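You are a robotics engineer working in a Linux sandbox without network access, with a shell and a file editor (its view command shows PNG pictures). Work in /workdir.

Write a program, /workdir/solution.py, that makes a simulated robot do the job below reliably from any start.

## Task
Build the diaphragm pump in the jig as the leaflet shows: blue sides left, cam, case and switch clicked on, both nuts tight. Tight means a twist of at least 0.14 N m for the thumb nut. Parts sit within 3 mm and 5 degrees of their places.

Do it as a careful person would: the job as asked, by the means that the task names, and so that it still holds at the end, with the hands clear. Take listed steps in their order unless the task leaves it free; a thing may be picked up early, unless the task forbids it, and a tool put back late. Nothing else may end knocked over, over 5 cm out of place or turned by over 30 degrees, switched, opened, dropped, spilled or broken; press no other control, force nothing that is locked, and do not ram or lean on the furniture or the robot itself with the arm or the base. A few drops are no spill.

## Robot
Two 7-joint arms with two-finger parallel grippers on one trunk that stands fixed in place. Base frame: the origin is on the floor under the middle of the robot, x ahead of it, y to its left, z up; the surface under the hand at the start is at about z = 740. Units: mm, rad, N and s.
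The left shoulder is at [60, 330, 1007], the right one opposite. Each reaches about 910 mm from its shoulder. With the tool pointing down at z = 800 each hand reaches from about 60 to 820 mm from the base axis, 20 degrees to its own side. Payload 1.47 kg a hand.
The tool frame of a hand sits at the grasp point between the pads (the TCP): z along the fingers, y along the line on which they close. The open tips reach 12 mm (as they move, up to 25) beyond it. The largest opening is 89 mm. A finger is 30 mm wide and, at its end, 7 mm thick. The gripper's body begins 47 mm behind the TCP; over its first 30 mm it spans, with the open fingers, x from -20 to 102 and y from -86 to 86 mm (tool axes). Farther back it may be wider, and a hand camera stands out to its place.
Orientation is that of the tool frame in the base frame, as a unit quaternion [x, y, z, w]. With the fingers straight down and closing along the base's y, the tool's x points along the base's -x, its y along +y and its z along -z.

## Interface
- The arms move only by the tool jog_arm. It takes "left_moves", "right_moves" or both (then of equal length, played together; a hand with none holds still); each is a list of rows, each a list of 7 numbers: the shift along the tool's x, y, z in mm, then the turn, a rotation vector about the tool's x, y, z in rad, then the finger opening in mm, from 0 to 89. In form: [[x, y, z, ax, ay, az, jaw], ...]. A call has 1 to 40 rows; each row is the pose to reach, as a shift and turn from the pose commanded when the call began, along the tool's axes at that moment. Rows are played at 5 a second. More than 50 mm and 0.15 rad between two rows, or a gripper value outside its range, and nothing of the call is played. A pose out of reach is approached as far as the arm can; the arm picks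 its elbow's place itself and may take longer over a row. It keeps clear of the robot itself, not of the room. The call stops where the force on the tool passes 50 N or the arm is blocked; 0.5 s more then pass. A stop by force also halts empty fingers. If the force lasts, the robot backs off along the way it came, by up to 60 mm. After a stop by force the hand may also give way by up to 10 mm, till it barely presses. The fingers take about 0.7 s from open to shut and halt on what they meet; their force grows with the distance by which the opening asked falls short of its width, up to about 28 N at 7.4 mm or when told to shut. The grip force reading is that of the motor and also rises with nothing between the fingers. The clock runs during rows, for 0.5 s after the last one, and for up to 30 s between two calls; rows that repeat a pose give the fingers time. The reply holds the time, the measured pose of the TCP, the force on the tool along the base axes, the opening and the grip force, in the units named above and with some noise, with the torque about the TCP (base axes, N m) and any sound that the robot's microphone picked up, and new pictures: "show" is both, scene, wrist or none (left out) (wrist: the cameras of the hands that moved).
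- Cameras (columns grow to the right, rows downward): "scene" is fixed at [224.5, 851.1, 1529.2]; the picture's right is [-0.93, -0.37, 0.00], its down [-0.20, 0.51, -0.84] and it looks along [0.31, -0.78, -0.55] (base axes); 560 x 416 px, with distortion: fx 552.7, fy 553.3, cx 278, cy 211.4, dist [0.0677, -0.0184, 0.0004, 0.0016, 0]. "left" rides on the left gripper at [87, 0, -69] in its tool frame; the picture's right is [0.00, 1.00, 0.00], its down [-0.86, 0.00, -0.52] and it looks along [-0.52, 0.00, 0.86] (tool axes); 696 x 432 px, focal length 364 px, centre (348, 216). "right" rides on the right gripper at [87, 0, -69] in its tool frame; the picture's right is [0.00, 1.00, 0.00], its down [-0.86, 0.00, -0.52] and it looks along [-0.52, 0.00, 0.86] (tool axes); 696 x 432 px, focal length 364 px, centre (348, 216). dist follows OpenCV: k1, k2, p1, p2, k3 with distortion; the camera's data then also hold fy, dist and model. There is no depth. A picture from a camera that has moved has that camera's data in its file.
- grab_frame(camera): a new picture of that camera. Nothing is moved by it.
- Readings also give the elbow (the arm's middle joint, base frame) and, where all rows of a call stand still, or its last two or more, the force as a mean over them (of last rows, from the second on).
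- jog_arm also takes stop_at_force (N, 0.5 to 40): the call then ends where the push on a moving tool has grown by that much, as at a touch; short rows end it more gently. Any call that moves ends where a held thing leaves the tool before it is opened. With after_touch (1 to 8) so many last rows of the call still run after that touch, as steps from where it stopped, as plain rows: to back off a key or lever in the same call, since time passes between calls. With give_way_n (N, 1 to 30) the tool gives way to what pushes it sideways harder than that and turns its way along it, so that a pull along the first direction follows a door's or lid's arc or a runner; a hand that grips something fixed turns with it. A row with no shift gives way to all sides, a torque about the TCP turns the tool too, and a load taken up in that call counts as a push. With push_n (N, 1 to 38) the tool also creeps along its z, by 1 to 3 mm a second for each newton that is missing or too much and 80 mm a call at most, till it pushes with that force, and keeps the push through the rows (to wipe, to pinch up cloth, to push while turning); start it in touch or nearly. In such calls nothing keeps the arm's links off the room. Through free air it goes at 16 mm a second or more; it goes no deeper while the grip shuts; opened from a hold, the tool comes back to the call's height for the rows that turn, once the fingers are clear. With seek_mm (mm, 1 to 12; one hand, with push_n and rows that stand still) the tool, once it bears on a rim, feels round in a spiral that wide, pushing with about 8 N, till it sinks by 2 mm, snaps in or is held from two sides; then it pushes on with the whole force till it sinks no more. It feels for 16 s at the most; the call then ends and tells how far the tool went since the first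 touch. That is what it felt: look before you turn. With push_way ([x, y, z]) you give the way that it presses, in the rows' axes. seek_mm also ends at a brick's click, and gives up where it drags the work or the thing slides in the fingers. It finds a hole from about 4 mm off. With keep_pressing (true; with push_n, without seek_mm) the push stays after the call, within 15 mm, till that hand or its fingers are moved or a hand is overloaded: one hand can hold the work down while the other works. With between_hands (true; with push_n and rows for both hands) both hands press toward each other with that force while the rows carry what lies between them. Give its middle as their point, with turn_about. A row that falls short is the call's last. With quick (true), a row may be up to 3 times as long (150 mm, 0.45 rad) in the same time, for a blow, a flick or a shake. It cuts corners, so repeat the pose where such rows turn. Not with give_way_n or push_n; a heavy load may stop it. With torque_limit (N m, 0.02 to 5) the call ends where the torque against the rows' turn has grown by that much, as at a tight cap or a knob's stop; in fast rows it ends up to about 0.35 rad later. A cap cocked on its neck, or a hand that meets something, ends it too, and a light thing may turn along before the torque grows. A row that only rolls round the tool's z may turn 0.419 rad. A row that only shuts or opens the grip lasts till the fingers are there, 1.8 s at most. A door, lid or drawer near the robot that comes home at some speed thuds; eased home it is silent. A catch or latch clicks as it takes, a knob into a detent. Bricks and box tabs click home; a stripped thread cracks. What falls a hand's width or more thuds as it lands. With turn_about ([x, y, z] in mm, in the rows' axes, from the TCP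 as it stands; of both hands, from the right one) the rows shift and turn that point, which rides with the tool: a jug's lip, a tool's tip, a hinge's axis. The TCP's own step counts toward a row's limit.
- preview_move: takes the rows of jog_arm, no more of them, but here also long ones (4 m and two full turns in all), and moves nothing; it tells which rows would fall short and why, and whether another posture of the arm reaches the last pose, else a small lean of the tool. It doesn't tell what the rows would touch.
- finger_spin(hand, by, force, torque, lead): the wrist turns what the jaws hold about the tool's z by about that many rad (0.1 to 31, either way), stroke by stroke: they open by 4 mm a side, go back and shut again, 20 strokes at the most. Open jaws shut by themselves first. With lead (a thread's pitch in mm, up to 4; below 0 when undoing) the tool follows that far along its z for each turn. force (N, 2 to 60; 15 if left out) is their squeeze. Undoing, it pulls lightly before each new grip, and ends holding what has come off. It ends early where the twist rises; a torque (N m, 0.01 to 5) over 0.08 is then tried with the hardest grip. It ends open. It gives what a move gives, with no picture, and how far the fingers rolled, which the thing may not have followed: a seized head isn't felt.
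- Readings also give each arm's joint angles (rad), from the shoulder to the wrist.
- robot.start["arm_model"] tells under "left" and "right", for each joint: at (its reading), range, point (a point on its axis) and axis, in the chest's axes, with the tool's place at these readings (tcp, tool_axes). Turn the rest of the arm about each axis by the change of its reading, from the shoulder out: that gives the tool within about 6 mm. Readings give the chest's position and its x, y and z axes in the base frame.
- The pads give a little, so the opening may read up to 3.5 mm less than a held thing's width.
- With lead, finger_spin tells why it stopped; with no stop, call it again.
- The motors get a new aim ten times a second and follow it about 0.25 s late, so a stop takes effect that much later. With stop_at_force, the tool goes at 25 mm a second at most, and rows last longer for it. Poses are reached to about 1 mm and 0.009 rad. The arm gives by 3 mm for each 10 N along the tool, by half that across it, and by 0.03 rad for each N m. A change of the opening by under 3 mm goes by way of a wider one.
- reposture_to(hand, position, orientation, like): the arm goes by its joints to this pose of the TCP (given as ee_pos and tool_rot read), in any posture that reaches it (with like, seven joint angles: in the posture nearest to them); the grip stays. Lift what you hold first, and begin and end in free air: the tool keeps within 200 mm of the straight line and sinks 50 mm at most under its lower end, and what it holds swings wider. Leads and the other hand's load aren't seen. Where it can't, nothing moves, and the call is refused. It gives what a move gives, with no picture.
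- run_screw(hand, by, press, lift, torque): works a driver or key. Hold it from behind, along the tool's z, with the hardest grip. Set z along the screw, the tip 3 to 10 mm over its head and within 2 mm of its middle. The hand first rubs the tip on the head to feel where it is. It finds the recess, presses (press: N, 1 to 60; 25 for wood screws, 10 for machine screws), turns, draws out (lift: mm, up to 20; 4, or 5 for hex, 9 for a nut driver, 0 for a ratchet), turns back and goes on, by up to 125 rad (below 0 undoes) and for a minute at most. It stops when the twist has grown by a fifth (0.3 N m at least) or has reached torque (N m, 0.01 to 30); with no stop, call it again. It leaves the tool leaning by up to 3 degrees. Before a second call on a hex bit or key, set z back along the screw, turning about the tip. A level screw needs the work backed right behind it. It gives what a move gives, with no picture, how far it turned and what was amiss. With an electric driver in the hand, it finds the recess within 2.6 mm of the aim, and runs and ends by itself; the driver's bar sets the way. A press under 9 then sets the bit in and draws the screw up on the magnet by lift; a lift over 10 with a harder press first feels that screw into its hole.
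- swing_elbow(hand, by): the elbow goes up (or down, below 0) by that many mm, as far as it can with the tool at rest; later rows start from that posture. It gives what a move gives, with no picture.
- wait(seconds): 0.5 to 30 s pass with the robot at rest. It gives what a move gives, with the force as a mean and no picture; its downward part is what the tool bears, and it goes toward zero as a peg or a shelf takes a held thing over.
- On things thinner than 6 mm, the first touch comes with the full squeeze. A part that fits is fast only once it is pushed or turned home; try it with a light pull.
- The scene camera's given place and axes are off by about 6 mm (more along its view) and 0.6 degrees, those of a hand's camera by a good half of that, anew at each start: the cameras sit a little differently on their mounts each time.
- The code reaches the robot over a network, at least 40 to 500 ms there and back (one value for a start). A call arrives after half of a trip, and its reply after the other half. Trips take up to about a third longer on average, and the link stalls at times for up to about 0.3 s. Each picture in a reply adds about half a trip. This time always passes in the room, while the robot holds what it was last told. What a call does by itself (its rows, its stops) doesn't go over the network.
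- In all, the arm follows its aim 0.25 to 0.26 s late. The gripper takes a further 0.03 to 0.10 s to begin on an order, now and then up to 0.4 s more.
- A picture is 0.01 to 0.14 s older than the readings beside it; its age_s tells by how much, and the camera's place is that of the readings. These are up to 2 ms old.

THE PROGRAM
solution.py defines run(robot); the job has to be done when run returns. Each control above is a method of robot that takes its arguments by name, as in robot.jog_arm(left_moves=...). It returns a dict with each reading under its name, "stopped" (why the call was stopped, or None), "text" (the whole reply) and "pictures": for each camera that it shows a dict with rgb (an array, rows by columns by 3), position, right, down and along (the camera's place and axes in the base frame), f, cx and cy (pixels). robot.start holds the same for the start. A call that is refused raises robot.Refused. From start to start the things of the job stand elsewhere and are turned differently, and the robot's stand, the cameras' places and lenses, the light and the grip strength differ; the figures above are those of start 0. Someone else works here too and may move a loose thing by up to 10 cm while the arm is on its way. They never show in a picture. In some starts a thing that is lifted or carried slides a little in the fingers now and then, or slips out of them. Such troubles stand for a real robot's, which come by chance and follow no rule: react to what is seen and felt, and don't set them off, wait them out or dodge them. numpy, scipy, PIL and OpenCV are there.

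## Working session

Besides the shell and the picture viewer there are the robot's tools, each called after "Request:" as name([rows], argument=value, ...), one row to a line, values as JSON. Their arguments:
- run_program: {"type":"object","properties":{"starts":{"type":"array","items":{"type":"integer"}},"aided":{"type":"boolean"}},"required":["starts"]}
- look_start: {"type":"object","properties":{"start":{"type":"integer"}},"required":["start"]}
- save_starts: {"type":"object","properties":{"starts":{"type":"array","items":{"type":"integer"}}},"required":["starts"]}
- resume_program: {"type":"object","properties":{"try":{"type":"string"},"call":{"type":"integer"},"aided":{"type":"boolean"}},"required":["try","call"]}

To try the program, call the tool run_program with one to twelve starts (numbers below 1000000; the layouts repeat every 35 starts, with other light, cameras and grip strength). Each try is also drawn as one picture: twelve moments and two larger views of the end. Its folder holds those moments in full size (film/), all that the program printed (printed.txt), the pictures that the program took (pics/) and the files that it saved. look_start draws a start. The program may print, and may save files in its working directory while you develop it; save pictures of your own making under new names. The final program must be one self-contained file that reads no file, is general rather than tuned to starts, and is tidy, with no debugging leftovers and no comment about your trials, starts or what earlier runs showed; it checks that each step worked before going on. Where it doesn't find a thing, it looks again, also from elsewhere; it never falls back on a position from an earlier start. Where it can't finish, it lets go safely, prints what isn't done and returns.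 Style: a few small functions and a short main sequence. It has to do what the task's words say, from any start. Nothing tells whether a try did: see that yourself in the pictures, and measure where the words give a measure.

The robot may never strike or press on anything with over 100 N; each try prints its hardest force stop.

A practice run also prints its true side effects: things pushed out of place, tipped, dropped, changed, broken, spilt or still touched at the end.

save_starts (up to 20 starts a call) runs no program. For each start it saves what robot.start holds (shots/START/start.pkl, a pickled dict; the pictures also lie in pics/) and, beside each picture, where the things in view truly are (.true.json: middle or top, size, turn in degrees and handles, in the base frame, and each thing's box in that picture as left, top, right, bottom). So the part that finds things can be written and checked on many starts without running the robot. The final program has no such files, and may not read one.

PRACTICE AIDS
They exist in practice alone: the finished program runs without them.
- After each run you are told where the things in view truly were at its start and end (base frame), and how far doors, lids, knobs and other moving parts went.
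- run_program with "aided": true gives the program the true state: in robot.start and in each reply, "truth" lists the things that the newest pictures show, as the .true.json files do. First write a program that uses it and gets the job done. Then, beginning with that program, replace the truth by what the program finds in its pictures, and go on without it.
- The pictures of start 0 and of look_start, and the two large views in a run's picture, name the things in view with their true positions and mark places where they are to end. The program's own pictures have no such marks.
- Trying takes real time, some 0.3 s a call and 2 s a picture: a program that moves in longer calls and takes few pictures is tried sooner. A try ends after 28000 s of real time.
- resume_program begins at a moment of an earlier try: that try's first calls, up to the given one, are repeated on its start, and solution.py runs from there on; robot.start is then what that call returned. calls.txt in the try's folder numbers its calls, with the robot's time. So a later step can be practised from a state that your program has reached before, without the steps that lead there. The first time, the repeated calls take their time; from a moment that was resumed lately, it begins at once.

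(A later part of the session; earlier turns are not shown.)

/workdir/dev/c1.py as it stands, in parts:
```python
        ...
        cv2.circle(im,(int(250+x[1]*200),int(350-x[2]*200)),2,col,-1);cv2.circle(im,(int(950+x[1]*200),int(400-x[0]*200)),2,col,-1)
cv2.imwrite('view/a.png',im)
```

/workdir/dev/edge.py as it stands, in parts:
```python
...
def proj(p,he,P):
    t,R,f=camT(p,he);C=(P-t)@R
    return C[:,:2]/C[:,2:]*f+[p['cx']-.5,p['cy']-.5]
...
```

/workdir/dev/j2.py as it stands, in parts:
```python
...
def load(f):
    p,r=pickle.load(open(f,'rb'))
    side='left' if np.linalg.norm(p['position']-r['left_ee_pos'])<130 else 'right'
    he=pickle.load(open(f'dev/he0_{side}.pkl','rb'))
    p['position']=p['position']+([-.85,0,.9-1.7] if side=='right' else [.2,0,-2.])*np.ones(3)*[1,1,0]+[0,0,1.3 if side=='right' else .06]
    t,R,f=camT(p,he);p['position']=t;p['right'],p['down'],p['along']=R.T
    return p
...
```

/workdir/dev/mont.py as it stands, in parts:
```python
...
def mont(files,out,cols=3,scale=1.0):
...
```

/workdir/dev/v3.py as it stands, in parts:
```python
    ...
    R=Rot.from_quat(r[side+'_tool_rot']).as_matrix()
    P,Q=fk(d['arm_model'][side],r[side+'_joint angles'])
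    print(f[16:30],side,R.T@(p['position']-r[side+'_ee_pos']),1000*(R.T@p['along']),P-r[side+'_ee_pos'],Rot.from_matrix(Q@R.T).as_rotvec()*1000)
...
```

```bash
cd /workdir; tail -50 runs/006*/printed.txt | cut -c1-200
```

```text
right_grasp_force: 0.1
right_joint angles: [1.138, -0.552, -0.901, 2.138, -0.431, 1.388, -2.742]
right_elbow: [43.8, -461.9, 1273.9]
chest position: [-0.1, -0.0, 1006.9]
chest axes: [[1.0, 0.0, 0.0], [0.0, 1.0, 0.0], [0.0, 0.0, 1.0]]
left [610.  20. 880.] err [-0.1  1.2 -0.3] [ 0. -2.  0.] None [-0.26  1.2   1.45  1.34 -1.19  1.54 -2.09] 88.4 [0.1, 0.3, 0.0]
0 [ 0.9  1.2 -0.1] [0.0, 1.0, 0.0, 0.001] [-0.26, 1.201, 1.449, 1.339, -1.185, 1.543, -2.091]
0 [-0.3  0.2  0. ] [0.0, 1.0, 0.0, 0.001] [-0.26, 1.201, 1.449, 1.342, -1.185, 1.541, -2.087]
0 [-0.2  0.3  0.1] [0.0, 1.0, 0.0, 0.001] [-0.26, 1.201, 1.449, 1.342, -1.185, 1.541, -2.087]
0 [-0.2  0.3  0.1] [0.0, 1.0, 0.0, 0.001] [-0.26, 1.201, 1.449, 1.342, -1.185, 1.541, -2.087]
0 [-0.2  0.3  0.1] [0.0, 1.0, 0.0, 0.001] [-0.26, 1.201, 1.449, 1.342, -1.185, 1.541, -2.087]
0 [-0.2  0.3  0.1] [0.0, 1.0, 0.0, 0.001] [-0.26, 1.201, 1.449, 1.342, -1.185, 1.541, -2.087]
0 [ 0.  -0.7  1.1] [0.0, 1.0, 0.0, 0.001] [-0.257, 1.199, 1.449, 1.337, -1.183, 1.543, -2.087]
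0 [ 0.  -0.6  1.1] [0.0, 1.0, 0.0, 0.001] [-0.257, 1.199, 1.449, 1.337, -1.183, 1.543, -2.087]
0 [-1.3 -0.6  1. ] [0.0, 1.0, 0.0, 0.001] [-0.26, 1.199, 1.449, 1.344, -1.183, 1.541, -2.086]
0 [-1.4 -0.6  0.8] [0.0, 1.0, 0.0, 0.001] [-0.26, 1.199, 1.449, 1.344, -1.183, 1.541, -2.086]
0 [-1.4 -0.6  0.8] [0.0, 1.0, 0.0, 0.001] [-0.26, 1.199, 1.449, 1.344, -1.183, 1.541, -2.086]
0 [-0.5 -0.5  0.8] [0.0, 1.0, 0.0, 0.001] [-0.257, 1.199, 1.449, 1.339, -1.183, 1.543, -2.087]
0 [-0.6 -0.6  0.7] [0.0, 1.0, 0.0, 0.001] [-0.257, 1.199, 1.449, 1.339, -1.183, 1.541, -2.087]
0 [ 0.6 -0.6  1. ] [0.0, 1.0, 0.0, 0.001] [-0.253, 1.201, 1.447, 1.333, -1.183, 1.543, -2.091]
1 [-0.3 -0.8  0.6] [0.0, 1.0, 0.0, 0.001] [-0.257, 1.199, 1.447, 1.339, -1.182, 1.541, -2.087]
1 [-0.2 -0.8  0.6] [0.0, 1.0, 0.0, 0.001] [-0.257, 1.199, 1.447, 1.339, -1.182, 1.541, -2.087]
1 [-0.2 -0.8  0.6] [0.0, 1.0, 0.0, 0.001] [-0.257, 1.199, 1.447, 1.339, -1.182, 1.541, -2.087]
1 [-0.4  0.3  1.7] [0.0, 1.0, 0.0, 0.001] [-0.26, 1.197, 1.449, 1.34, -1.182, 1.543, -2.089]
1 [-0.3  0.5  0.9] [0.0, 1.0, 0.0, 0.001] [-0.26, 1.199, 1.447, 1.342, -1.182, 1.541, -2.087]
1 [-0.4  0.4  0.9] [0.0, 1.0, 0.0, 0.001] [-0.26, 1.199, 1.447, 1.342, -1.182, 1.541, -2.087]
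1 [-0.3  0.4  0.9] [0.0, 1.0, 0.0, 0.001] [-0.26, 1.199, 1.447, 1.342, -1.182, 1.541, -2.087]
1 [-0.3  0.4  0.9] [0.0, 1.0, 0.0, 0.001] [-0.26, 1.199, 1.447, 1.342, -1.182, 1.541, -2.087]
1 [-0.3  0.4  0.9] [0.0, 1.0, 0.0, 0.001] [-0.26, 1.199, 1.447, 1.342, -1.182, 1.541, -2.087]
1 [0.7 1.2 0.6] [0.0, 1.0, 0.0, 0.001] [-0.26, 1.197, 1.447, 1.34, -1.182, 1.541, -2.091]
1 [0.6 1.2 0.6] [0.0, 1.0, 0.0, 0.001] [-0.26, 1.197, 1.447, 1.34, -1.182, 1.541, -2.091]
1 [0.7 0.3 0.6] [0.0, 1.0, 0.0, 0.001] [-0.257, 1.199, 1.445, 1.337, -1.182, 1.541, -2.091]
1 [0.6 0.2 0.6] [0.0, 1.0, 0.0, 0.001] [-0.257, 1.199, 1.445, 1.337, -1.182, 1.541, -2.091]
1 [ 0.6  0.4 -0.4] [0.0, 1.0, 0.0, 0.001] [-0.257, 1.199, 1.443, 1.339, -1.182, 1.539, -2.091]
2 [-0.6  0.5 -1.5] [0.0, 1.0, 0.0, 0.001] [-0.26, 1.199, 1.443, 1.346, -1.182, 1.536, -2.087]
2 [-1.5  0.2 -2.9] [0.0, 1.0, 0.0, 0.001] [-0.262, 1.201, 1.443, 1.351, -1.183, 1.532, -2.084]
2 [-1.2  0.2 -3.4] [0.0, 1.0, 0.0, 0.001] [-0.264, 1.201, 1.442, 1.353, -1.183, 1.532, -2.084]
2 [-0.3  0.2 -4. ] [0.0, 1.0, 0.0, 0.001] [-0.26, 1.201, 1.44, 1.347, -1.183, 1.532, -2.087]
2 [-0.2  0.2 -3.9] [0.0, 1.0, 0.0, 0.001] [-0.26, 1.201, 1.44, 1.347, -1.183, 1.532, -2.087]
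2 [-0.4  0.4 -5.9] [0.0, 1.0, 0.0, 0.001] [-0.262, 1.204, 1.438, 1.349, -1.185, 1.529, -2.086]
2 [-0.5  0.2 -5.7] [0.0, 1.0, 0.0, 0.001] [-0.262, 1.203, 1.438, 1.349, -1.185, 1.529, -2.086]
2 [ 0.3  0.2 -6.4] [0.0, 1.0, 0.0, 0.001] [-0.26, 1.204, 1.436, 1.347, -1.185, 1.527, -2.087]
2 [-0.4  0.5 -7.9] [0.0, 1.0, 0.0, 0.001] [-0.262, 1.204, 1.435, 1.353, -1.185, 1.524, -2.086]
2 [-0.2  0.2 -9.2] [0.0, 1.0, 0.0, 0.001] [-0.262, 1.206, 1.433, 1.353, -1.187, 1.522, -2.086]
2 [-0.2  0.2 -9.1] [0.0, 1.0, 0.0, 0.001] [-0.262, 1.206, 1.433, 1.353, -1.187, 1.522, -2.086]
2 [-0.1 -0.8 -8. ] [0.0, 1.0, 0.0, 0.001] [-0.258, 1.204, 1.433, 1.349, -1.185, 1.524, -2.086]
2 [ 0.   0.4 -7. ] [0.0, 1.0, 0.0, 0.001] [-0.262, 1.203, 1.435, 1.351, -1.183, 1.524, -2.086]
2 [-0.4  0.2 -5.4] [0.0, 1.0, 0.0, 0.001] [-0.262, 1.201, 1.435, 1.349, -1.182, 1.527, -2.087]
[-0.3  0.2 -5.2]
dict_keys(['stopped', 'text', 'taken', 'truth', 'pictures']) taken
```

```bash
cd /workdir; cat > dev/v6.py <<'E'
import sys;sys.path.insert(0,'dev')
from edge import *;from mont import mont
p,r=pickle.load(open('runs/003_start0/leaf0.pkl','rb'));he=pickle.load(open('dev/he0_right.pkl','rb'))
R=Rot.from_quat(r['right_tool_rot']).as_matrix();t=np.array(r['right_ee_pos'])+[.85,0,-.9]
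def plane(f,u0,u1,v0,v1,s=.125):
    V,U=np.meshgrid(np.arange(v0,v1,s),np.arange(u0,u1,s),indexing='ij')
    P=f(U,V).reshape(-1,3)@R.T+t;q=proj(p,he,P).reshape(*U.shape,2).astype('f4')
    im=cv2.remap(p['rgb'][...,::-1].copy(),q[...,0],q[...,1],cv2.INTER_CUBIC);im=(255*(im/255)**.5).astype('u1')
    for u in range(u0,u1,5):
        cv2.putText(im,str(u),(int((u-u0)/s)-5,10),0,.35,(0,0,255))
        for v in range(v0,v1,5): cv2.circle(im,(int((u-u0)/s),int((v-v0)/s)),1,(255,0,255),-1);cv2.putText(im,str(v),(0,int((v-v0)/s)+3),0,.35,(0,0,255))
    return im
mont([plane(lambda U,V:np.stack([U*0+15,U,V],-1),30,100,-60,20),plane(lambda U,V:np.stack([U,U*0+44.4,V],-1),-30,30,-60,20)],'view/a.png',2)
E
python3 dev/v6.py
```

```text
(no output)
```

View /workdir/view/a.png

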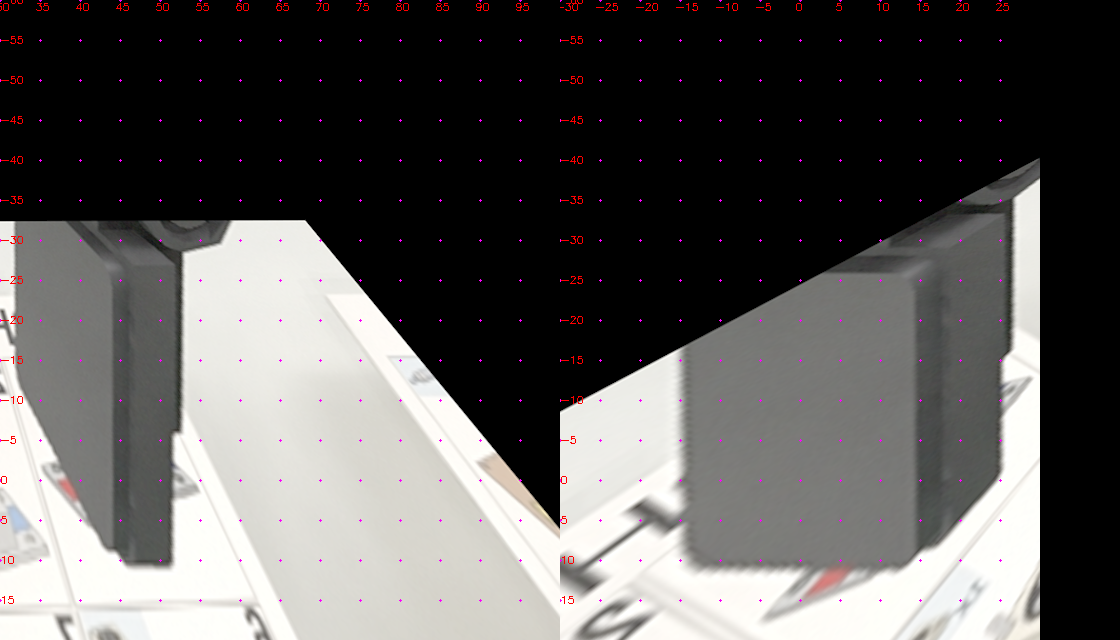

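```bash
cd /workdir; mkdir -p src; cat > src/a_model.py <<'E'
"""Builds the diaphragm pump in its jig, as the leaflet shows. Units: mm, rad, N.

A pose is a 4 x 4 matrix. A part's frame sits in the middle of its underside; in the built
pump all frames are parallel to the jig's, whose y axis points to the blue side.
"""
from dataclasses import dataclass, field

import cv2
import numpy as np
from numpy.linalg import inv, norm
from scipy.optimize import least_squares
from scipy.spatial.transform import Rotation

TABLE = 740.0
TURN = 2 * np.pi


class Trouble(Exception):
    """A step did not work out."""


# ---------------------------------------------------------------- geometry

def pose(x=0.0, y=0.0, z=0.0, yaw=0.0):
    return twist([x, y, z, 0, 0, yaw])


def twist(step):
    """The pose given by a shift and a rotation vector."""
    matrix = np.eye(4)
    matrix[:3, :3] = cv2.Rodrigues(np.array(step[3:], float))[0]
    matrix[:3, 3] = step[:3]
    return matrix


def untwist(matrix):
    return np.r_[matrix[:3, 3], Rotation.from_matrix(matrix[:3, :3]).as_rotvec()]


def apply(matrix, points):
    return np.asarray(points) @ matrix[:3, :3].T + matrix[:3, 3]


def yaw_of(matrix):
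    return np.arctan2(-matrix[0, 1], matrix[1, 1])


def tilt_of(matrix):
    return np.arccos(min(1.0, abs(matrix[2, 2])))


def apart(one, other):
    """The level distance between two poses."""
    return norm(one[:2, 3] - other[:2, 3])


def ring(radius, z, centre=(0, 0), count=24):
    angles = (np.arange(count) + 0.5) * TURN / count
    return np.c_[centre[0] + radius * np.cos(angles), centre[1] + radius * np.sin(angles), np.full(count, z)]


def oblong(half_x, half_y, z, corner=0.5, count=64):
    """The outline of a rectangle with round corners."""
    rays = ring(1, 0, count=count)[:, :2]
    half = np.array([half_x, half_y])
    points = rays / np.abs(rays / half).max(1, keepdims=True)
    core = np.clip(points, corner - half, half - corner)
    return np.c_[core + corner * (points - core) / norm(points - core, axis=1, keepdims=True), np.full(count, z)]


def flatted(radius, half, z, count=48):
    """The outline of a disc with two flats that face along x."""
    points = ring(radius, z, count=count)
    points[:, :2] *= np.minimum(1, half / np.abs(points[:, :1]))
    return points


def edges(*loops):
    """Pairs of a point and the direction of the outline there, without the sharp corners."""
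    pairs = []
    for loop in loops:
        ahead, behind = np.roll(loop, -1, 0) - loop, loop - np.roll(loop, 1, 0)
        ahead, behind = (v / norm(v, axis=1, keepdims=True) for v in (ahead, behind))
        pairs.append(np.stack([loop, ahead + behind], 1)[(ahead * behind).sum(1) > 0.84])
    return np.concatenate(pairs)


def spots(z, *places):
    return np.array([(x, y, z) for x, y in places], float)


# ---------------------------------------------------------------- the parts

STUDS = ((19, -19), (-19, 19))
BLUE_POCKET, RED_POCKET = (0, 11), (0, -11)
FREE_CORNERS = ((19, 19), (-19, -19))


@dataclass(eq=False)
class Kind:
    """What one sort of part looks like."""
    name: str
    symmetry: int                   # turns that look alike; 0 for a round part
    outline: np.ndarray             # the rim of its main top face
    marks: list                     # (colour, points); the first set looks alike at any turn
    edges: np.ndarray               # sharp lines, for the exact pose
    extras: list = field(default_factory=list)      # rims of what stands out from the body

    @property
    def height(self):
        return self.outline[0, 2]


def plate(name, symmetry, height, marks, lines=(), extras=()):
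    outline = oblong(26, 26, height, 5)
    holes = [ring(2.8, height, stud, 14) for stud in STUDS]
    return Kind(name, symmetry, outline, marks, edges(outline, *holes, *lines), list(extras))


def valve(name, colour):
    marks = [("dark", ring(1.8, 16, count=4)), (colour, ring(5.7, 14.5, count=12))]
    return Kind(name, 0, ring(7, 16), marks, edges(ring(4, 16)))


def brass(name, radius, height, bore):
    marks = [("brass", ring(bore + 2, height, count=8)), ("brass", ring(radius - 2, height, count=12))]
    return Kind(name, 0, ring(radius, height), marks, edges(ring(radius, height, count=32), ring(bore, height, count=16)))


JIG = Kind(
    "jig", 1, oblong(36, 58, 6),
    [("light", ring(24, 30, count=12)), ("blue", oblong(10, 4, 6, count=8) + (0, 50, 0)),
     ("red", oblong(10, 4, 6, count=8) - (0, 50, 0)), ("light", oblong(27, 31, 30, count=24))],
    edges(oblong(30.1, 34.1, 30), oblong(36, 57.9, 6), flatted(18.4, 15.4, 30),
          oblong(14, 10, 6, count=40) + (0, 46, 0), oblong(14, 10, 6, count=40) - (0, 46, 0)),
    [oblong(30, 34, 30)])
MOTOR = Kind(
    "motor", 2, flatted(18, 15, 50),
    [("light", ring(10, 50, count=8)), ("light", flatted(16, 13, 50, 24))],
    edges(flatted(18, 14.9, 49.3), ring(6.5, 53)), [ring(6.5, 53), ring(2, 64)])
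CAM = brass("cam", 8, 11, 1.9)
CASE = Kind(
    "crank case", 2, oblong(26, 26, 21, 5),
    [("dark", ring(22, 21, count=12)), ("dark", oblong(24, 24, 21, 5, 24))]
    + [("light", np.array([(*stud, z) for z in (32, 42, 52, 62)])) for stud in STUDS],
    edges(oblong(26, 26, 21, 5), ring(19, 21, count=32)), [ring(2.5, 71, stud) for stud in STUDS])
WOBBLE = Kind(
    "wobble plate", 0, ring(17, 16),
    [("orange", ring(4, 16, count=6)), ("orange", ring(15, 16, count=16))], edges(ring(17, 16, count=48)))
HOLDER = plate(
    "diaphragm holder", 2, 14,
    [("dark", ring(17.5, 14, count=12)), ("light", oblong(23.5, 23.5, 14, 2, 24)),
     ("light", spots(14, *FREE_CORNERS))], [ring(20.1, 14, count=40)])
VALVE_PLATE = plate(
    "valve plate", 1, 12,
    [("light", ring(23.5, 12, count=12)), ("blue", ring(8.6, 12, BLUE_POCKET, 8)),
     ("red", ring(8.6, 12, RED_POCKET, 8)), ("light", oblong(23.5, 23.5, 12, 2, 24))],
    [ring(10, 12, pocket) for pocket in (BLUE_POCKET, RED_POCKET)])
BLUE_VALVE = valve("blue inlet valve", "blue")
RED_VALVE = valve("red outlet valve", "red")
HEAD = plate(
    "pump head", 1, 16,
    [("dark", ring(14, 16, count=12)), ("blue", spots(11, (0, 36), (0, 39), (0, 41))),
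     ("red", spots(11, (0, -36), (0, -39), (0, -41))), ("dark", oblong(24, 24, 16, 5, 24))],
    extras=[oblong(7, 43, 15), ring(5, 23)])
NUT = brass("thumb nut", 10.7, 14, 2.7)
SWITCH = Kind(
    "pressure switch", 0, ring(11, 22),
    [("light", ring(1.5, 26.5, count=4)), ("green", ring(6.5, 26, count=12))],
    edges(ring(3.5, 26.6)), [ring(7, 27)])
E
cat > src/b_see.py <<'E'


# ---------------------------------------------------------------- seeing

# Each colour as (brightness, red over green, blue over green), in logs, against the green mat.
COLOURS = {
    "mat": [(0, 0, 0), (-0.6, 0.02, 0.02), (0.35, 0.08, 0.05)],
    "light": [(0.65, 0.31, 0.17), (1.0, 0.31, 0.15)],
    "dark": [(-0.15, 0.32, 0.17), (-0.7, 0.3, 0.17)],
    "red": [(0, 1.1, 0.07), (0.4, 0.85, 0.15)],
    "blue": [(0.1, -0.1, 0.65), (0.5, 0.05, 0.5)],
    "orange": [(0.55, 0.74, -0.45)],
    "brass": [(0.2, 0.55, -0.7), (0.7, 0.45, -0.3)],
    "green": [(0.35, -0.18, -0.22)],
}


def tip_reach(opening):
    """How far the finger tips stand beyond the TCP."""
    return np.sqrt(55 ** 2 - (opening / 2 - 9) ** 2) - 29.7


def colour_shares(rgb):
    """For each colour, a map of how surely each pixel has it."""
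    logs = np.log(cv2.GaussianBlur(rgb.astype(np.float32), (0, 0), 0.6) + 8)
    tone = np.dstack([logs.mean(2), logs[..., 0] - logs[..., 1], logs[..., 2] - logs[..., 1]])
    greenish = (tone[..., 1] < -0.15) & (tone[..., 2] < 0.08)
    if greenish.any():
        tone -= np.median(tone[greenish], axis=0)
    gaps = np.array([np.min([((tone - np.float32(sample)) ** 2) @ np.float32([0.12, 1, 1]) for sample in samples], 0)
                     for samples in COLOURS.values()])
    shares = np.exp((gaps.min(0) - gaps) / 0.02)
    return dict(zip(COLOURS, shares / shares.sum(0)))


class View:
    """A hand camera's picture, with the pose that the tool had."""

    def __init__(self, picture, tool, mount, opening):
        self.rgb = picture["rgb"].astype(np.float32)
        self.focal, self.centre = picture["f"], np.array([picture["cx"], picture["cy"]]) - 0.5
        self.tool, self.mount = tool, mount
        self.clear = self.beside_fingers(opening)
        self.colours = {name: share * self.clear for name, share in colour_shares(self.rgb).items()}

    @property
    def eye(self):
        return (self.tool @ self.mount)[:3, 3]

    def project(self, points, mount=None):
        seen = apply(inv(self.tool @ (self.mount if mount is None else mount)), points)
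        return seen[..., :2] / np.maximum(seen[..., 2:], 1) * self.focal + self.centre

    def beside_fingers(self, opening):
        clear = np.ones(self.rgb.shape[:2], np.uint8)
        tip = tip_reach(opening)
        for side in (-1, 1):
            for outer, low in ((9, tip + 0.5), (30, tip - 38)):
                corners = [(x, side * (opening / 2 + y), z) for x in (-16, 16) for y in (-1, outer) for z in (-60, low)]
                hull = cv2.convexHull(np.int32(self.project(apply(self.tool, corners))))
                cv2.fillConvexPoly(clear, hull, 0)
        return clear

    def sample(self, layer, points):
        """A map's values at points of the room; nought outside the picture."""
        column, row = np.moveaxis(np.rint(self.project(points)).astype(int), -1, 0)
        inside = (row >= 0) & (row < layer.shape[0]) & (column >= 0) & (column < layer.shape[1])
        return layer[row * inside, column * inside] * inside


def laid_out(points, places, z):
    """The points of a part for each of many places (x, y, yaw)."""
    cos, sin = np.cos(places[:, 2:]), np.sin(places[:, 2:])
    x, y = points[:, 0], points[:, 1]
    return np.stack([places[:, :1] + cos * x - sin * y, places[:, 1:2] + sin * x + cos * y,
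                     np.broadcast_to(points[:, 2] + z, (len(places), len(points)))], -1)


def likeness(view, kind, places, z):
    """How well the colours fit the part at each place, from 0 to 1."""
    score = np.ones(len(places))
    for colour, points in kind.marks:
        score *= 0.05 + 0.95 * view.sample(view.colours[colour], laid_out(points, places, z)).mean(1)
    rim = kind.outline[::2] * (1, 1, 0)
    around = laid_out(rim * (1 + 2.5 / norm(rim, axis=1, keepdims=True)), places, z)
    outward = around[..., :2] - places[:, None, :2]
    around[..., 2] += kind.height * ((outward * (view.eye[:2] - around[..., :2])).sum(-1) < 0)
    body = view.colours[kind.marks[-1][0] if kind is not CASE else "dark"]
    return score * (1 - view.sample(body + 1 - view.clear, around).mean(1)) ** 2


def grid(*axes):
    return np.stack(np.meshgrid(*axes, indexing="ij"), -1).reshape(-1, len(axes))


def detect(view, kind, low, high, z=TABLE, count=1):
    """The best few (likeness, pose) of an upright part between two corners (x, y)."""
    places = grid(np.arange(low[0], high[0], 2.0), np.arange(low[1], high[1], 2.0), [0.0])
    colour, points = kind.marks[0]
    places = places[view.sample(view.colours[colour], laid_out(points, places, z)).mean(1) > 0.45]
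    if not len(places):
        return []
    yaws = np.arange(0, TURN / kind.symmetry, 0.1) if kind.symmetry else [0.0]
    scores = np.array([likeness(view, kind, places + (0, 0, yaw), z) for yaw in yaws])
    places[:, 2], scores = np.take(yaws, scores.argmax(0)), scores.max(0)
    fine = grid(np.linspace(-1.5, 1.5, 7), np.linspace(-1.5, 1.5, 7), np.linspace(-0.1, 0.1, 9) if kind.symmetry else [0])
    found = []
    while len(found) < count and scores.max() > 0.02:
        best = places[scores.argmax()]
        near = likeness(view, kind, best + fine, z)
        x, y, yaw = np.average(best + fine, 0, (near / near.max()) ** 20)
        found.append((near.max(), pose(x, y, z, yaw)))
        scores[norm(places[:, :2] - best[:2], axis=1) < 1.5 * kind.outline[:, 0].max()] = 0
    return found


def trace(view, mount, lines, reach):
    """Looks across each expected edge for the real one: its pixels, normals and whether it showed."""
    pixels = view.project(lines[:, 0], mount)
    along = view.project(lines[:, 0] + 0.01 * lines[:, 1], mount) - pixels
    along /= norm(along, axis=1, keepdims=True) + 1e-12
    across = along[:, ::-1] * (1, -1)
    steps = np.arange(-reach - 1, reach + 1.01, 0.25)
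    cuts = [np.float32(pixels[:, None] + across[:, None] * steps[:, None] + along[:, None] * by) for by in (-1, 0, 1)]
    profile = np.mean([cv2.remap(view.rgb, cut, None, cv2.INTER_CUBIC) for cut in cuts], 0)
    slope, steps = norm(profile[:, 6:] - profile[:, :-6], axis=2), steps[3:-3]
    peak = (slope * np.exp(-0.5 * (steps / reach) ** 2))[:, 1:-1].argmax(1) + 1
    before, top, after = (slope[np.arange(len(peak)), peak + by] for by in (-1, 0, 1))
    offset = steps[peak] + 0.25 * np.clip(0.5 * (after - before) / np.maximum(2 * top - before - after, 1e-6), -1, 1)
    clear = cv2.remap(view.clear, cuts[1], None, cv2.INTER_NEAREST).all(1)
    showed = (top > 4 + 0.08 * profile.mean((1, 2))) & (top >= np.maximum(before, after))
    return pixels + across * offset[:, None], across, clear & showed, clear


def fit(views, lines, guess, spread, mount_spread=None, reaches=(4, 3, 2, 1.5)):
    """Moves a guessed pose (and the camera's mount, if asked) till the edges lie on the pictures'.

    The spreads tell how far off each of the six coordinates may be. Returns the pose, the mount
    and the share of the unhidden edges that were met.
    """
    scale = np.r_[spread, () if mount_spread is None else mount_spread]

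    def state(values):
        moved = values * scale
        part = guess @ twist(moved[:6])
        mount = views[0].mount if mount_spread is None else views[0].mount @ twist(moved[6:])
        return part, mount

    def misses(values):
        part, mount = state(values)
        points = apply(part, lines[:, 0])
        return np.concatenate([((view.project(points, mount) - pixels) * across).sum(1)[showed]
                               for view, (pixels, across, showed, _) in zip(views, traces)])

    def softened(values):
        miss = misses(values)
        return np.r_[np.sign(miss) * soft * np.sqrt(np.log1p((miss / soft) ** 2)), 0.5 * values]

    values = np.zeros(len(scale))
    for reach in reaches:
        part, mount = state(values)
        placed = np.stack([apply(part, lines[:, 0]), lines[:, 1] @ part[:3, :3].T], 1)
        traces, soft = [trace(view, mount, placed, reach) for view in views], reach / 4
        values = least_squares(softened, values, max_nfev=12).x
    met = (np.abs(misses(values)) < 0.8).sum() / max(8, sum(clear.sum() for *_, clear in traces))
    return (*state(values), met)
E
cat > dev/t1.py <<'E'
import sys,pickle,json,time;sys.path.insert(0,'dev')
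exec(open('src/a_model.py').read()+open('src/b_see.py').read())
np.set_printoptions(precision=2,suppress=True,linewidth=170)
K={'large motor':MOTOR,'wobble plate':WOBBLE,'diaphragm holder':HOLDER,'valve plate':VALVE_PLATE,'blue inlet valve':BLUE_VALVE,'red outlet valve':RED_VALVE,'pump head':HEAD,'brass cam':CAM,'crank case':CASE,'thumb nut':NUT,'pressure switch':SWITCH}
def cam(p):
    T=np.eye(4);T[:3,:3]=np.c_[p['right'],p['down'],p['along']];T[:3,3]=p['position'];return T
def tool(r,side):
    T=np.eye(4);T[:3,:3]=Rotation.from_quat(r[side+'_tool_rot']).as_matrix();T[:3,3]=r[side+'_ee_pos'];return T
if __name__=='__main__':
  good={};bad={}
  t0=time.time()
  for s in range(0,35,2):
    d=pickle.load(open(f'shots/{s}/start.pkl','rb'))
    T=json.load(open(f'shots/{s}/pics/000_scene.true.json'))['things'][:12]
    V=[View(d['pictures'][x],tool(d,x),inv(tool(d,x))@cam(d['pictures'][x]),89) for x in('left','right')]
    print(s,[(round(sc,2),P[:2,3],round(np.degrees(yaw_of(P)),1)) for v in V for sc,P in detect(v,JIG,(300,-420),(860,400))])
    for n,k in K.items():
        F=[f for v in V for f in detect(v,k,(300,-420),(860,400),count=3)]
        tr=[t for t in T if t['name']==n]
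        for t in tr: good.setdefault(n,[]).append(max([sc for sc,P in F if norm(P[:2,3]-t['centre'][:2])<9]+[0]))
        for sc,P in F:
            if all(norm(P[:2,3]-t['centre'][:2])>=9 for t in tr):
                near=min(T,key=lambda t:norm(P[:2,3]-t['centre'][:2]))
                bad.setdefault(n,[]).append((round(float(sc),2),s,P[:2,3].round(),near['name'][:6] if norm(P[:2,3]-near['centre'][:2])<30 else ''))
  for n in K: print(n,np.sort(good[n]),'\n     ',sorted(bad.get(n,[]),key=lambda x:-x[0])[:4])
  print(time.time()-t0)
E
python3 dev/t1.py | sed 's/np.float64//g;s/array//g'
```

```text
Still running in the background as job /tmp/bash_jobs.1000/364fd191aea8 (pid 1521).
```

```bash
cd /workdir; kill -- -$(cat /tmp/bash_jobs.1000/364fd191aea8/pid); python3 - <<'E'
s=open('src/b_see.py').read()
old=s[s.index('def likeness'):s.index('def trace')]
new='''def likeness(view, kind, places, z):
    """How well the colours fit the part at each place, from 0 to 1."""
    score = np.ones(len(places))
    for colour, points in kind.marks:
        live = score > 0.06
        score[live] *= view.sample(view.colours[colour], laid_out(points, places[live], z)).mean(1)
    live = score > 0.06
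    rim = kind.outline[::2] * (1, 1, 0)
    around = laid_out(rim * (1 + 2.5 / norm(rim, axis=1, keepdims=True)), places[live], z)
    outward = around[..., :2] - places[live, None, :2]
    around[..., 2] += kind.height * ((outward * (view.eye[:2] - around[..., :2])).sum(-1) < 0)
    score[live] *= view.sample(view.clear - view.colours[kind.marks[-1][0]], around).mean(1) ** 2
    return score * live


def grid(*axes):
    return np.stack(np.meshgrid(*axes, indexing="ij"), -1).reshape(-1, len(axes))


def detect(view, kind, low, high, z=TABLE, count=1):
    """The best few (likeness, pose) of an upright part between two corners (x, y)."""
    step = 3.0 if kind.symmetry else 1.5
    places = grid(np.arange(low[0], high[0], step), np.arange(low[1], high[1], step), [0.0])
    colour, points = kind.marks[0]
    for share, probes, least in ((colour, points[::3], 0.2), (colour, points, 0.45)):
        places = places[view.sample(view.colours[share], laid_out(probes, places, z)).mean(1) > least]
    beyond = ring(kind.radius + 6, kind.height, count=12)
    places = places[view.sample(view.colours[colour], laid_out(beyond, places, z)).mean(1) < 0.55]
    yaws = np.arange(0, TURN / kind.symmetry, 0.1) if kind.symmetry else [0.0]
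    scores = np.array([likeness(view, kind, places + (0, 0, yaw), z) for yaw in yaws])
    places[:, 2], scores = np.take(yaws, scores.argmax(0)), scores.max(0)
    shifts = np.linspace(-0.7, 0.7, 7) * step
    fine = grid(shifts, shifts, np.linspace(-0.1, 0.1, 9) if kind.symmetry else [0])
    found = []
    while len(found) < count and scores.any():
        best = places[scores.argmax()]
        near = likeness(view, kind, best + fine, z)
        x, y, yaw = np.average(best + fine, 0, (near / near.max()) ** 20)
        found.append((near.max(), pose(x, y, z, yaw)))
        scores[norm(places[:, :2] - best[:2], axis=1) < kind.radius] = 0
    return found


'''
open('src/b_see.py','w').write(s.replace(old,new))
s=open('src/a_model.py').read()
s=s.replace('''        return self.outline[0, 2]
''','''        return self.outline[0, 2]

    @property
    def radius(self):
        return norm(self.outline[:, :2], axis=1).max()
''').replace('''    [("dark", ring(22, 21, count=12)), ("dark", oblong(24, 24, 21, 5, 24))]
    + [("light", np.array([(*stud, z) for z in (32, 42, 52, 62)])) for stud in STUDS],''','''    [("dark", ring(22, 21, count=12)), *(("light", np.array([(*stud, z) for z in (32, 42, 52, 62)])) for stud in STUDS),
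     ("dark", oblong(24, 24, 21, 5, 24))],''').replace('''    return np.asarray(points) @ matrix[:3, :3].T + matrix[:3, 3]''','''    points = np.asarray(points)
    return (points.reshape(-1, 3) @ matrix[:3, :3].T + matrix[:3, 3]).reshape(points.shape)''')
open('src/a_model.py','w').write(s)
E
export OMP_NUM_THREADS=1 OPENBLAS_NUM_THREADS=1; timeout 500 python3 dev/t1.py | sed 's/np.float64//g;s/array//g'
```

```text
0 [((0.07), ([616.63, -35.83]), (40.3))]
2 [((0.58), ([659.87,  23.25]), (0.4)), ((0.11), ([657.75,  24.6 ]), (0.7))]
4 [((0.37), ([605.73,  28.69]), (-0.2)), ((0.03), ([ 847.64, -105.69]), (-157.9))]
6 [((0.29), ([608.96, -18.87]), (-0.2)), ((0.28), ([605.36, -30.88]), (0.7))]
8 [((0.33), ([648.08, 125.91]), (-4.6))]
10 [((0.01), ([848.5 , 221.58]), (-158.0))]
12 [((0.11), ([720.22, 323.69]), (86.9)), ((0.58), ([608.76, -24.53]), (1.4))]
14 [((0.42), ([659.14,  28.02]), (1.2))]
16 [((0.13), ([654.69, -26.86]), (-0.2)), ((0.11), ([650.16, -25.17]), (0.1))]
18 [((0.46), ([612.12, -75.92]), (-0.0)), ((0.24), ([602.97, -74.82]), (0.6))]
20 [((0.13), ([653.68,  78.47]), (-7.4)), ((0.06), ([662.98,  90.04]), (1.0))]
22 [((0.56), ([610.8 , 123.71]), (0.1)), ((0.1), ([609.6 , 127.33]), (0.6))]
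24 [((0.25), ([614.21,  68.29]), (-0.1)), ((0.18), ([603.92,  74.7 ]), (0.7))]
26 [((0.68), ([656.32, 123.54]), (1.4))]
28 [((0.59), ([612.37,  76.13]), (0.7)), ((0.1), ([607.  ,  67.32]), (2.2))]
30 [((0.47), ([658.02,  73.62]), (0.5))]
32 [((0.58), ([614.63,  24.86]), (0.8)), ((0.29), ([614.12,  22.26]), (0.5))]
34 [((0.66), ([662.46, 123.08]), (-0.3))]
large motor [0.   0.   0.   0.   0.   0.79 0.84 0.85 0.89 0.91 0.92 0.92 0.94 0.94 0.95 0.96 0.96 0.98] 
      [(0.95, 12, ([678., 165.]), 'large '), (0.94, 4, ([450.,  26.]), 'large '), (0.92, 6, ([655.,  54.]), 'large '), (0.85, 16, ([752., -75.]), 'large ')]
wobble plate [0.   0.52 0.53 0.55 0.57 0.6  0.62 0.67 0.68 0.69 0.72 0.73 0.75 0.77 0.78 0.79 0.8  0.84] 
      [(0.72, 20, ([537., 216.]), 'wobble'), (0.62, 12, ([552., -34.]), 'wobble'), (0.59, 16, ([ 705., -153.]), 'wobble'), (0.38, 2, ([ 721., -175.]), 'wobble')]
diaphragm holder [0.   0.62 0.76 0.81 0.86 0.89 0.92 0.96 0.97 0.97 0.97 0.97 0.97 0.98 0.99 0.99 0.99 0.99] 
      [(0.59, 28, ([368.,  66.]), 'diaphr'), (0.44, 34, ([753., 150.]), 'diaphr'), (0.32, 28, ([685., 385.]), ''), (0.3, 18, ([606.,  94.]), 'crank ')]
valve plate [0.   0.59 0.67 0.73 0.75 0.82 0.84 0.9  0.91 0.91 0.92 0.93 0.93 0.93 0.94 0.94 0.95 0.96] 
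      [(0.83, 10, ([750., 281.]), 'valve '), (0.58, 8, ([699., -24.]), 'valve ')]
blue inlet valve [0.   0.   0.   0.   0.   0.   0.   0.   0.   0.   0.   0.63 0.84 0.86 0.96 0.96 0.98 1.  ] 
      [(0.75, 10, ([744., 276.]), 'valve '), (0.68, 10, ([758., 277.]), 'valve '), (0.64, 8, ([687., -24.]), 'valve '), (0.63, 6, ([495.,  -4.]), 'valve ')]
red outlet valve [0.   0.   0.   0.   0.   0.   0.   0.   0.17 0.19 0.19 0.19 0.19 0.2  0.2  0.76 0.84 0.98] 
      [(0.89, 34, ([594., -21.]), 'valve '), (0.87, 8, ([707., -19.]), 'valve '), (0.79, 10, ([723., 285.]), 'valve '), (0.73, 16, ([ 411., -126.]), 'valve ')]
pump head [0.   0.   0.78 0.81 0.83 0.83 0.85 0.89 0.9  0.92 0.93 0.93 0.94 0.95 0.95 0.95 0.96 0.97] 
      [(0.94, 12, ([530.,  65.]), 'pump h'), (0.89, 16, ([ 693., -239.]), 'pump h'), (0.87, 24, ([ 694., -114.]), 'pump h'), (0.84, 8, ([ 687., -113.]), 'pump h')]
brass cam [0.   0.89 0.91 0.92 0.92 0.93 0.93 0.93 0.94 0.95 0.95 0.96 0.96 0.97 0.97 0.97 0.98 1.  ] 
      [(0.94, 24, ([723., 182.]), 'brass '), (0.92, 6, ([847., 118.]), ''), (0.89, 12, ([729., -27.]), 'brass '), (0.87, 6, ([845., 138.]), '')]
crank case [0.53 0.59 0.62 0.62 0.64 0.7  0.7  0.74 0.75 0.79 0.79 0.8  0.82 0.82 0.84 0.87 0.88 0.89] 
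      [(0.89, 16, ([668., 132.]), 'crank '), (0.69, 20, ([768., 280.]), 'crank '), (0.26, 24, ([697., 256.]), 'crank '), (0.23, 6, ([677., 363.]), '')]
thumb nut [0.5  0.55 0.95 0.98 0.98 0.98 0.98 0.99 0.99 0.99 0.99 0.99 0.99 0.99 0.99 0.99 0.99 1.   1.   1.   1.   1.   1.   1.   1.   1.   1.   1.   1.   1.   1.   1.   1.
 1.   1.   1.  ] 
      [(1.0, 24, ([565., -20.]), 'thumb '), (1.0, 24, ([617., -97.]), 'thumb '), (0.99, 4, ([702.,  20.]), 'brass '), (0.99, 6, ([699., 131.]), 'brass ')]
pressure switch [0.6  0.64 0.64 0.67 0.69 0.71 0.74 0.74 0.74 0.76 0.79 0.82 0.83 0.87 0.89 0.92 0.94 0.96] 
      [(0.6, 6, ([ 838., -142.]), ''), (0.59, 24, ([845., -41.]), ''), (0.58, 22, ([855.,   8.]), ''), (0.55, 10, ([847.,  24.]), '')]
134.75418853759766
```

```bash
cd /workdir; cat > src/c_hand.py <<'E'


# ---------------------------------------------------------------- the hands

FLIP = np.diag([-1.0, 1.0, -1.0, 1.0])          # turns an upright frame into a tool that points down
WRIST_BACK, WRIST_ASIDE, ARM_REACH = 246.8, 76.0, 645.0
ROLL_RANGE = (0.1, TURN - 1.2)                  # the wrist's free turn, from the arm's heading
ELBOW_OUT = [-1.2, 0.8, 1.5, 2.1, -0.8, 1.1, -2.4]


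class Hand:
    """One arm with its gripper and camera."""

    def __init__(self, robot, side):
        self.robot, self.side, self.sign = robot, side, 1 if side == "left" else -1
        start = robot.start
        self.shoulder = np.add(start["chest position"], start["arm_model"][side]["point"][0])
        self.note(start)
        self.aim, self.opening = self.tool, 89.0
        self.given_mount = inv(self.tool) @ self.camera_of(start["pictures"][side])
        self.mount = self.given_mount

    @staticmethod
    def camera_of(picture):
        camera = pose(*picture["position"])
        camera[:3, :3] = Rotation.from_matrix(np.c_[picture["right"], picture["down"], picture["along"]]).as_matrix()
        return camera

    def note(self, reply):
        self.reply, self.width = reply, reply[self.side + "_width"]
        self.tool = pose(*reply[self.side + "_ee_pos"])
        self.tool[:3, :3] = Rotation.from_quat(reply[self.side + "_tool_rot"]).as_matrix()

    def heading(self, place):
        return np.arctan2(place[1] - self.shoulder[1], place[0] - self.shoulder[0])

    def roll(self, tool):
        """The wrist's turn for a tool pose; 0 has the camera on the shoulder's side."""
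        return (self.sign * (yaw_of(tool) - self.heading(tool[:2, 3])) + 0.6) % TURN - 0.6

    def upright(self, place, roll):
        return pose(*place, self.heading(place) + self.sign * roll) @ FLIP

    def leaned(self, tool, lean, pivot=None):
        """The pose with the fingers leaning away from the shoulder."""
        heading, pivot = self.heading(tool[:2, 3]), tool[:3, 3] if pivot is None else pivot
        return twist([*pivot, lean * np.sin(heading), -lean * np.cos(heading), 0]) @ pose(*-pivot) @ tool

    def reaches(self, tool, spare=0.0):
        to_wrist = apply(inv(tool), self.shoulder) + (0, 0, WRIST_BACK)
        return np.hypot(to_wrist[2], norm(to_wrist[:2]) - WRIST_ASIDE) < ARM_REACH - spare

    def within_reach(self, tool):
        """The pose, leaned as little as the arm's length allows."""
        for lean in np.arange(0, 0.8, 0.01):
            if self.reaches(self.leaned(tool, lean), 3):
                break
        return self.leaned(tool, lean)

    def play(self, poses, opening=None, **options):
        """Moves through the poses, a row each; tells why it stopped, or None."""
        self.opening = self.opening if opening is None else float(np.clip(opening, 0, 89))
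        for first in range(0, len(poses), 40):
            part = poses[first:first + 40]
            rows = [[*untwist(inv(self.aim) @ goal).tolist(), self.opening] for goal in part]
            self.note(self.robot.jog_arm(**{self.side + "_moves": rows}, **options))
            error = untwist(inv(part[-1]) @ self.tool)
            lost = self.reply["stopped"] or "push_n" in options or norm(error[:3]) > 4 or norm(error[3:]) > 0.03
            self.aim = self.tool if lost else part[-1] @ twist(0.3 * error)
            if self.reply["stopped"]:
                break
        return self.reply["stopped"]

    def line(self, goal, step=25.0):
        """Poses on the straight way from here to the goal."""
        change = untwist(inv(self.aim) @ goal)
        count = int(max(norm(change[:3]) / step, norm(change[3:]) / 0.1)) + 1
        return [self.aim @ twist(change * (k + 1) / count) for k in range(count)]

    def way(self, goal, height):
        """Poses that rise to the height, cross over with the wrist in its range, and sink to the goal."""
        ends = [self.aim, goal]
        places, rolls = np.array([end[:3, 3] for end in ends]), [self.roll(end) for end in ends]
        tilts = np.array([untwist(end @ inv(self.upright(place, roll)))[3:] for end, place, roll in zip(ends, places, rolls)])
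        height = max(height, *places[:, 2])
        poses = []
        for (z0, z1), (s0, s1) in (((places[0, 2], height), (0, 0)), ((height, height), (0, 1)), ((height, places[1, 2]), (1, 1))):
            rows = max(abs(z1 - z0), (s1 - s0) * max(apart(*ends), 250 * abs(rolls[1] - rolls[0]), 400 * norm(tilts[1] - tilts[0]))) / 20
            for share in (1 - np.cos(np.linspace(0, np.pi, int(rows + 1.9))[1:])) / 2:
                s = s0 + share * (s1 - s0)
                place = np.r_[(places[0] + s * (places[1] - places[0]))[:2], z0 + share * (z1 - z0)]
                tool = self.upright(place, rolls[0] + s * (rolls[1] - rolls[0]))
                tool[:3, :3] = twist([0, 0, 0, *(tilts[0] + s * (tilts[1] - tilts[0]))])[:3, :3] @ tool[:3, :3]
                poses.append(self.within_reach(tool))
        return poses + [goal]

    def travel(self, goal, height=0.0, opening=None):
        poses = self.way(goal, height)
        steps = []
        for before, after in zip([self.aim] + poses, poses):
            change = untwist(inv(before) @ after)
            count = int(max(norm(change[:3]) / 48, norm(change[3:]) / 0.14)) + 1
            steps += [before @ twist(change * (k + 1) / count) for k in range(count)]
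        if self.play(steps, opening) or norm(self.tool[:3, 3] - goal[:3, 3]) > 6:
            raise Trouble(f"the {self.side} hand did not get where it was going")

    def look(self):
        self.note(self.robot.wait(seconds=0.5))
        picture = self.robot.grab_frame(camera=self.side)["pictures"][self.side]
        tool = self.tool.copy()
        tool[:3, :3] = (self.camera_of(picture) @ inv(self.given_mount))[:3, :3]
        return View(picture, tool, self.mount, self.width)

    def facing(self, target, distance, roll, lean=0.0):
        """The pose from which the camera looks at the target."""
        for extra in np.arange(0, 0.8, 0.02):
            tool = self.leaned(self.upright(target, roll), lean + extra)
            tool[:3, 3] += target - apply(tool @ self.mount, (0, 0, distance))
            if self.reaches(tool, 3):
                break
        return tool

    @property
    def rest(self):
        return pose(400, 350 * self.sign, 960, self.sign * 0.3) @ FLIP

    def unfold(self):
        """Goes to the resting place with the elbow out, from where the whole table is reached."""
        self.note(self.robot.reposture_to(hand=self.side, position=self.rest[:3, 3].tolist(), like=ELBOW_OUT,
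                                          orientation=Rotation.from_matrix(self.rest[:3, :3]).as_quat().tolist()))
        self.aim = self.tool
E
cat > dev/logv.py <<'E'

import pickle
np.set_printoptions(precision=2,suppress=True,linewidth=170)
_n=[0]
_look=Hand.look
def look(self):
    v=_look(self);_n[0]+=1
    pickle.dump(dict(side=self.side,pic=dict(rgb=v.rgb.astype('u1'),f=v.focal,cx=v.centre[0]+.5,cy=v.centre[1]+.5),tool=v.tool,mount=v.mount,opening=self.width,truth=self.reply.get('truth')),open(f'v{_n[0]:03d}.pkl','wb'))
    return v
Hand.look=look
E
cat src/a_model.py src/b_see.py src/c_hand.py dev/logv.py > solution.py; cat >> solution.py <<'E'
def run(robot):
    hands=[Hand(robot,s) for s in('left','right')]
    for h in hands: h.unfold()
    views=[]
    for h in hands:
        for x,y in ((400,270),(550,270),(690,270),(660,90),(540,90),(400,90)):
            h.travel(h.within_reach(h.upright((x,y*h.sign,900),0.25)))
            views.append(h.look())
        h.travel(h.rest)
    sc,jig=max((f for v in views for f in detect(v,JIG,(450,-250),(800,300))),key=lambda f:f[0])
    print(sc,untwist(jig))
    for h in hands:
        V=[]
        for roll,dist,lean in ((.2,250,0),(.2,180,0.3),(.9,180,0),(1.8,190,-0.2),(1.8,230,0.2),(3.0,180,0)):
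            h.travel(h.facing(jig[:3,3]+(0,0,25),dist,roll,lean),860);V.append(h.look());print(h.reply[h.side+'_joint angles'],h.tool[:3,3],tilt_of(h.tool))
        h.travel(h.rest,900)
E
```

```text
(no output)
```

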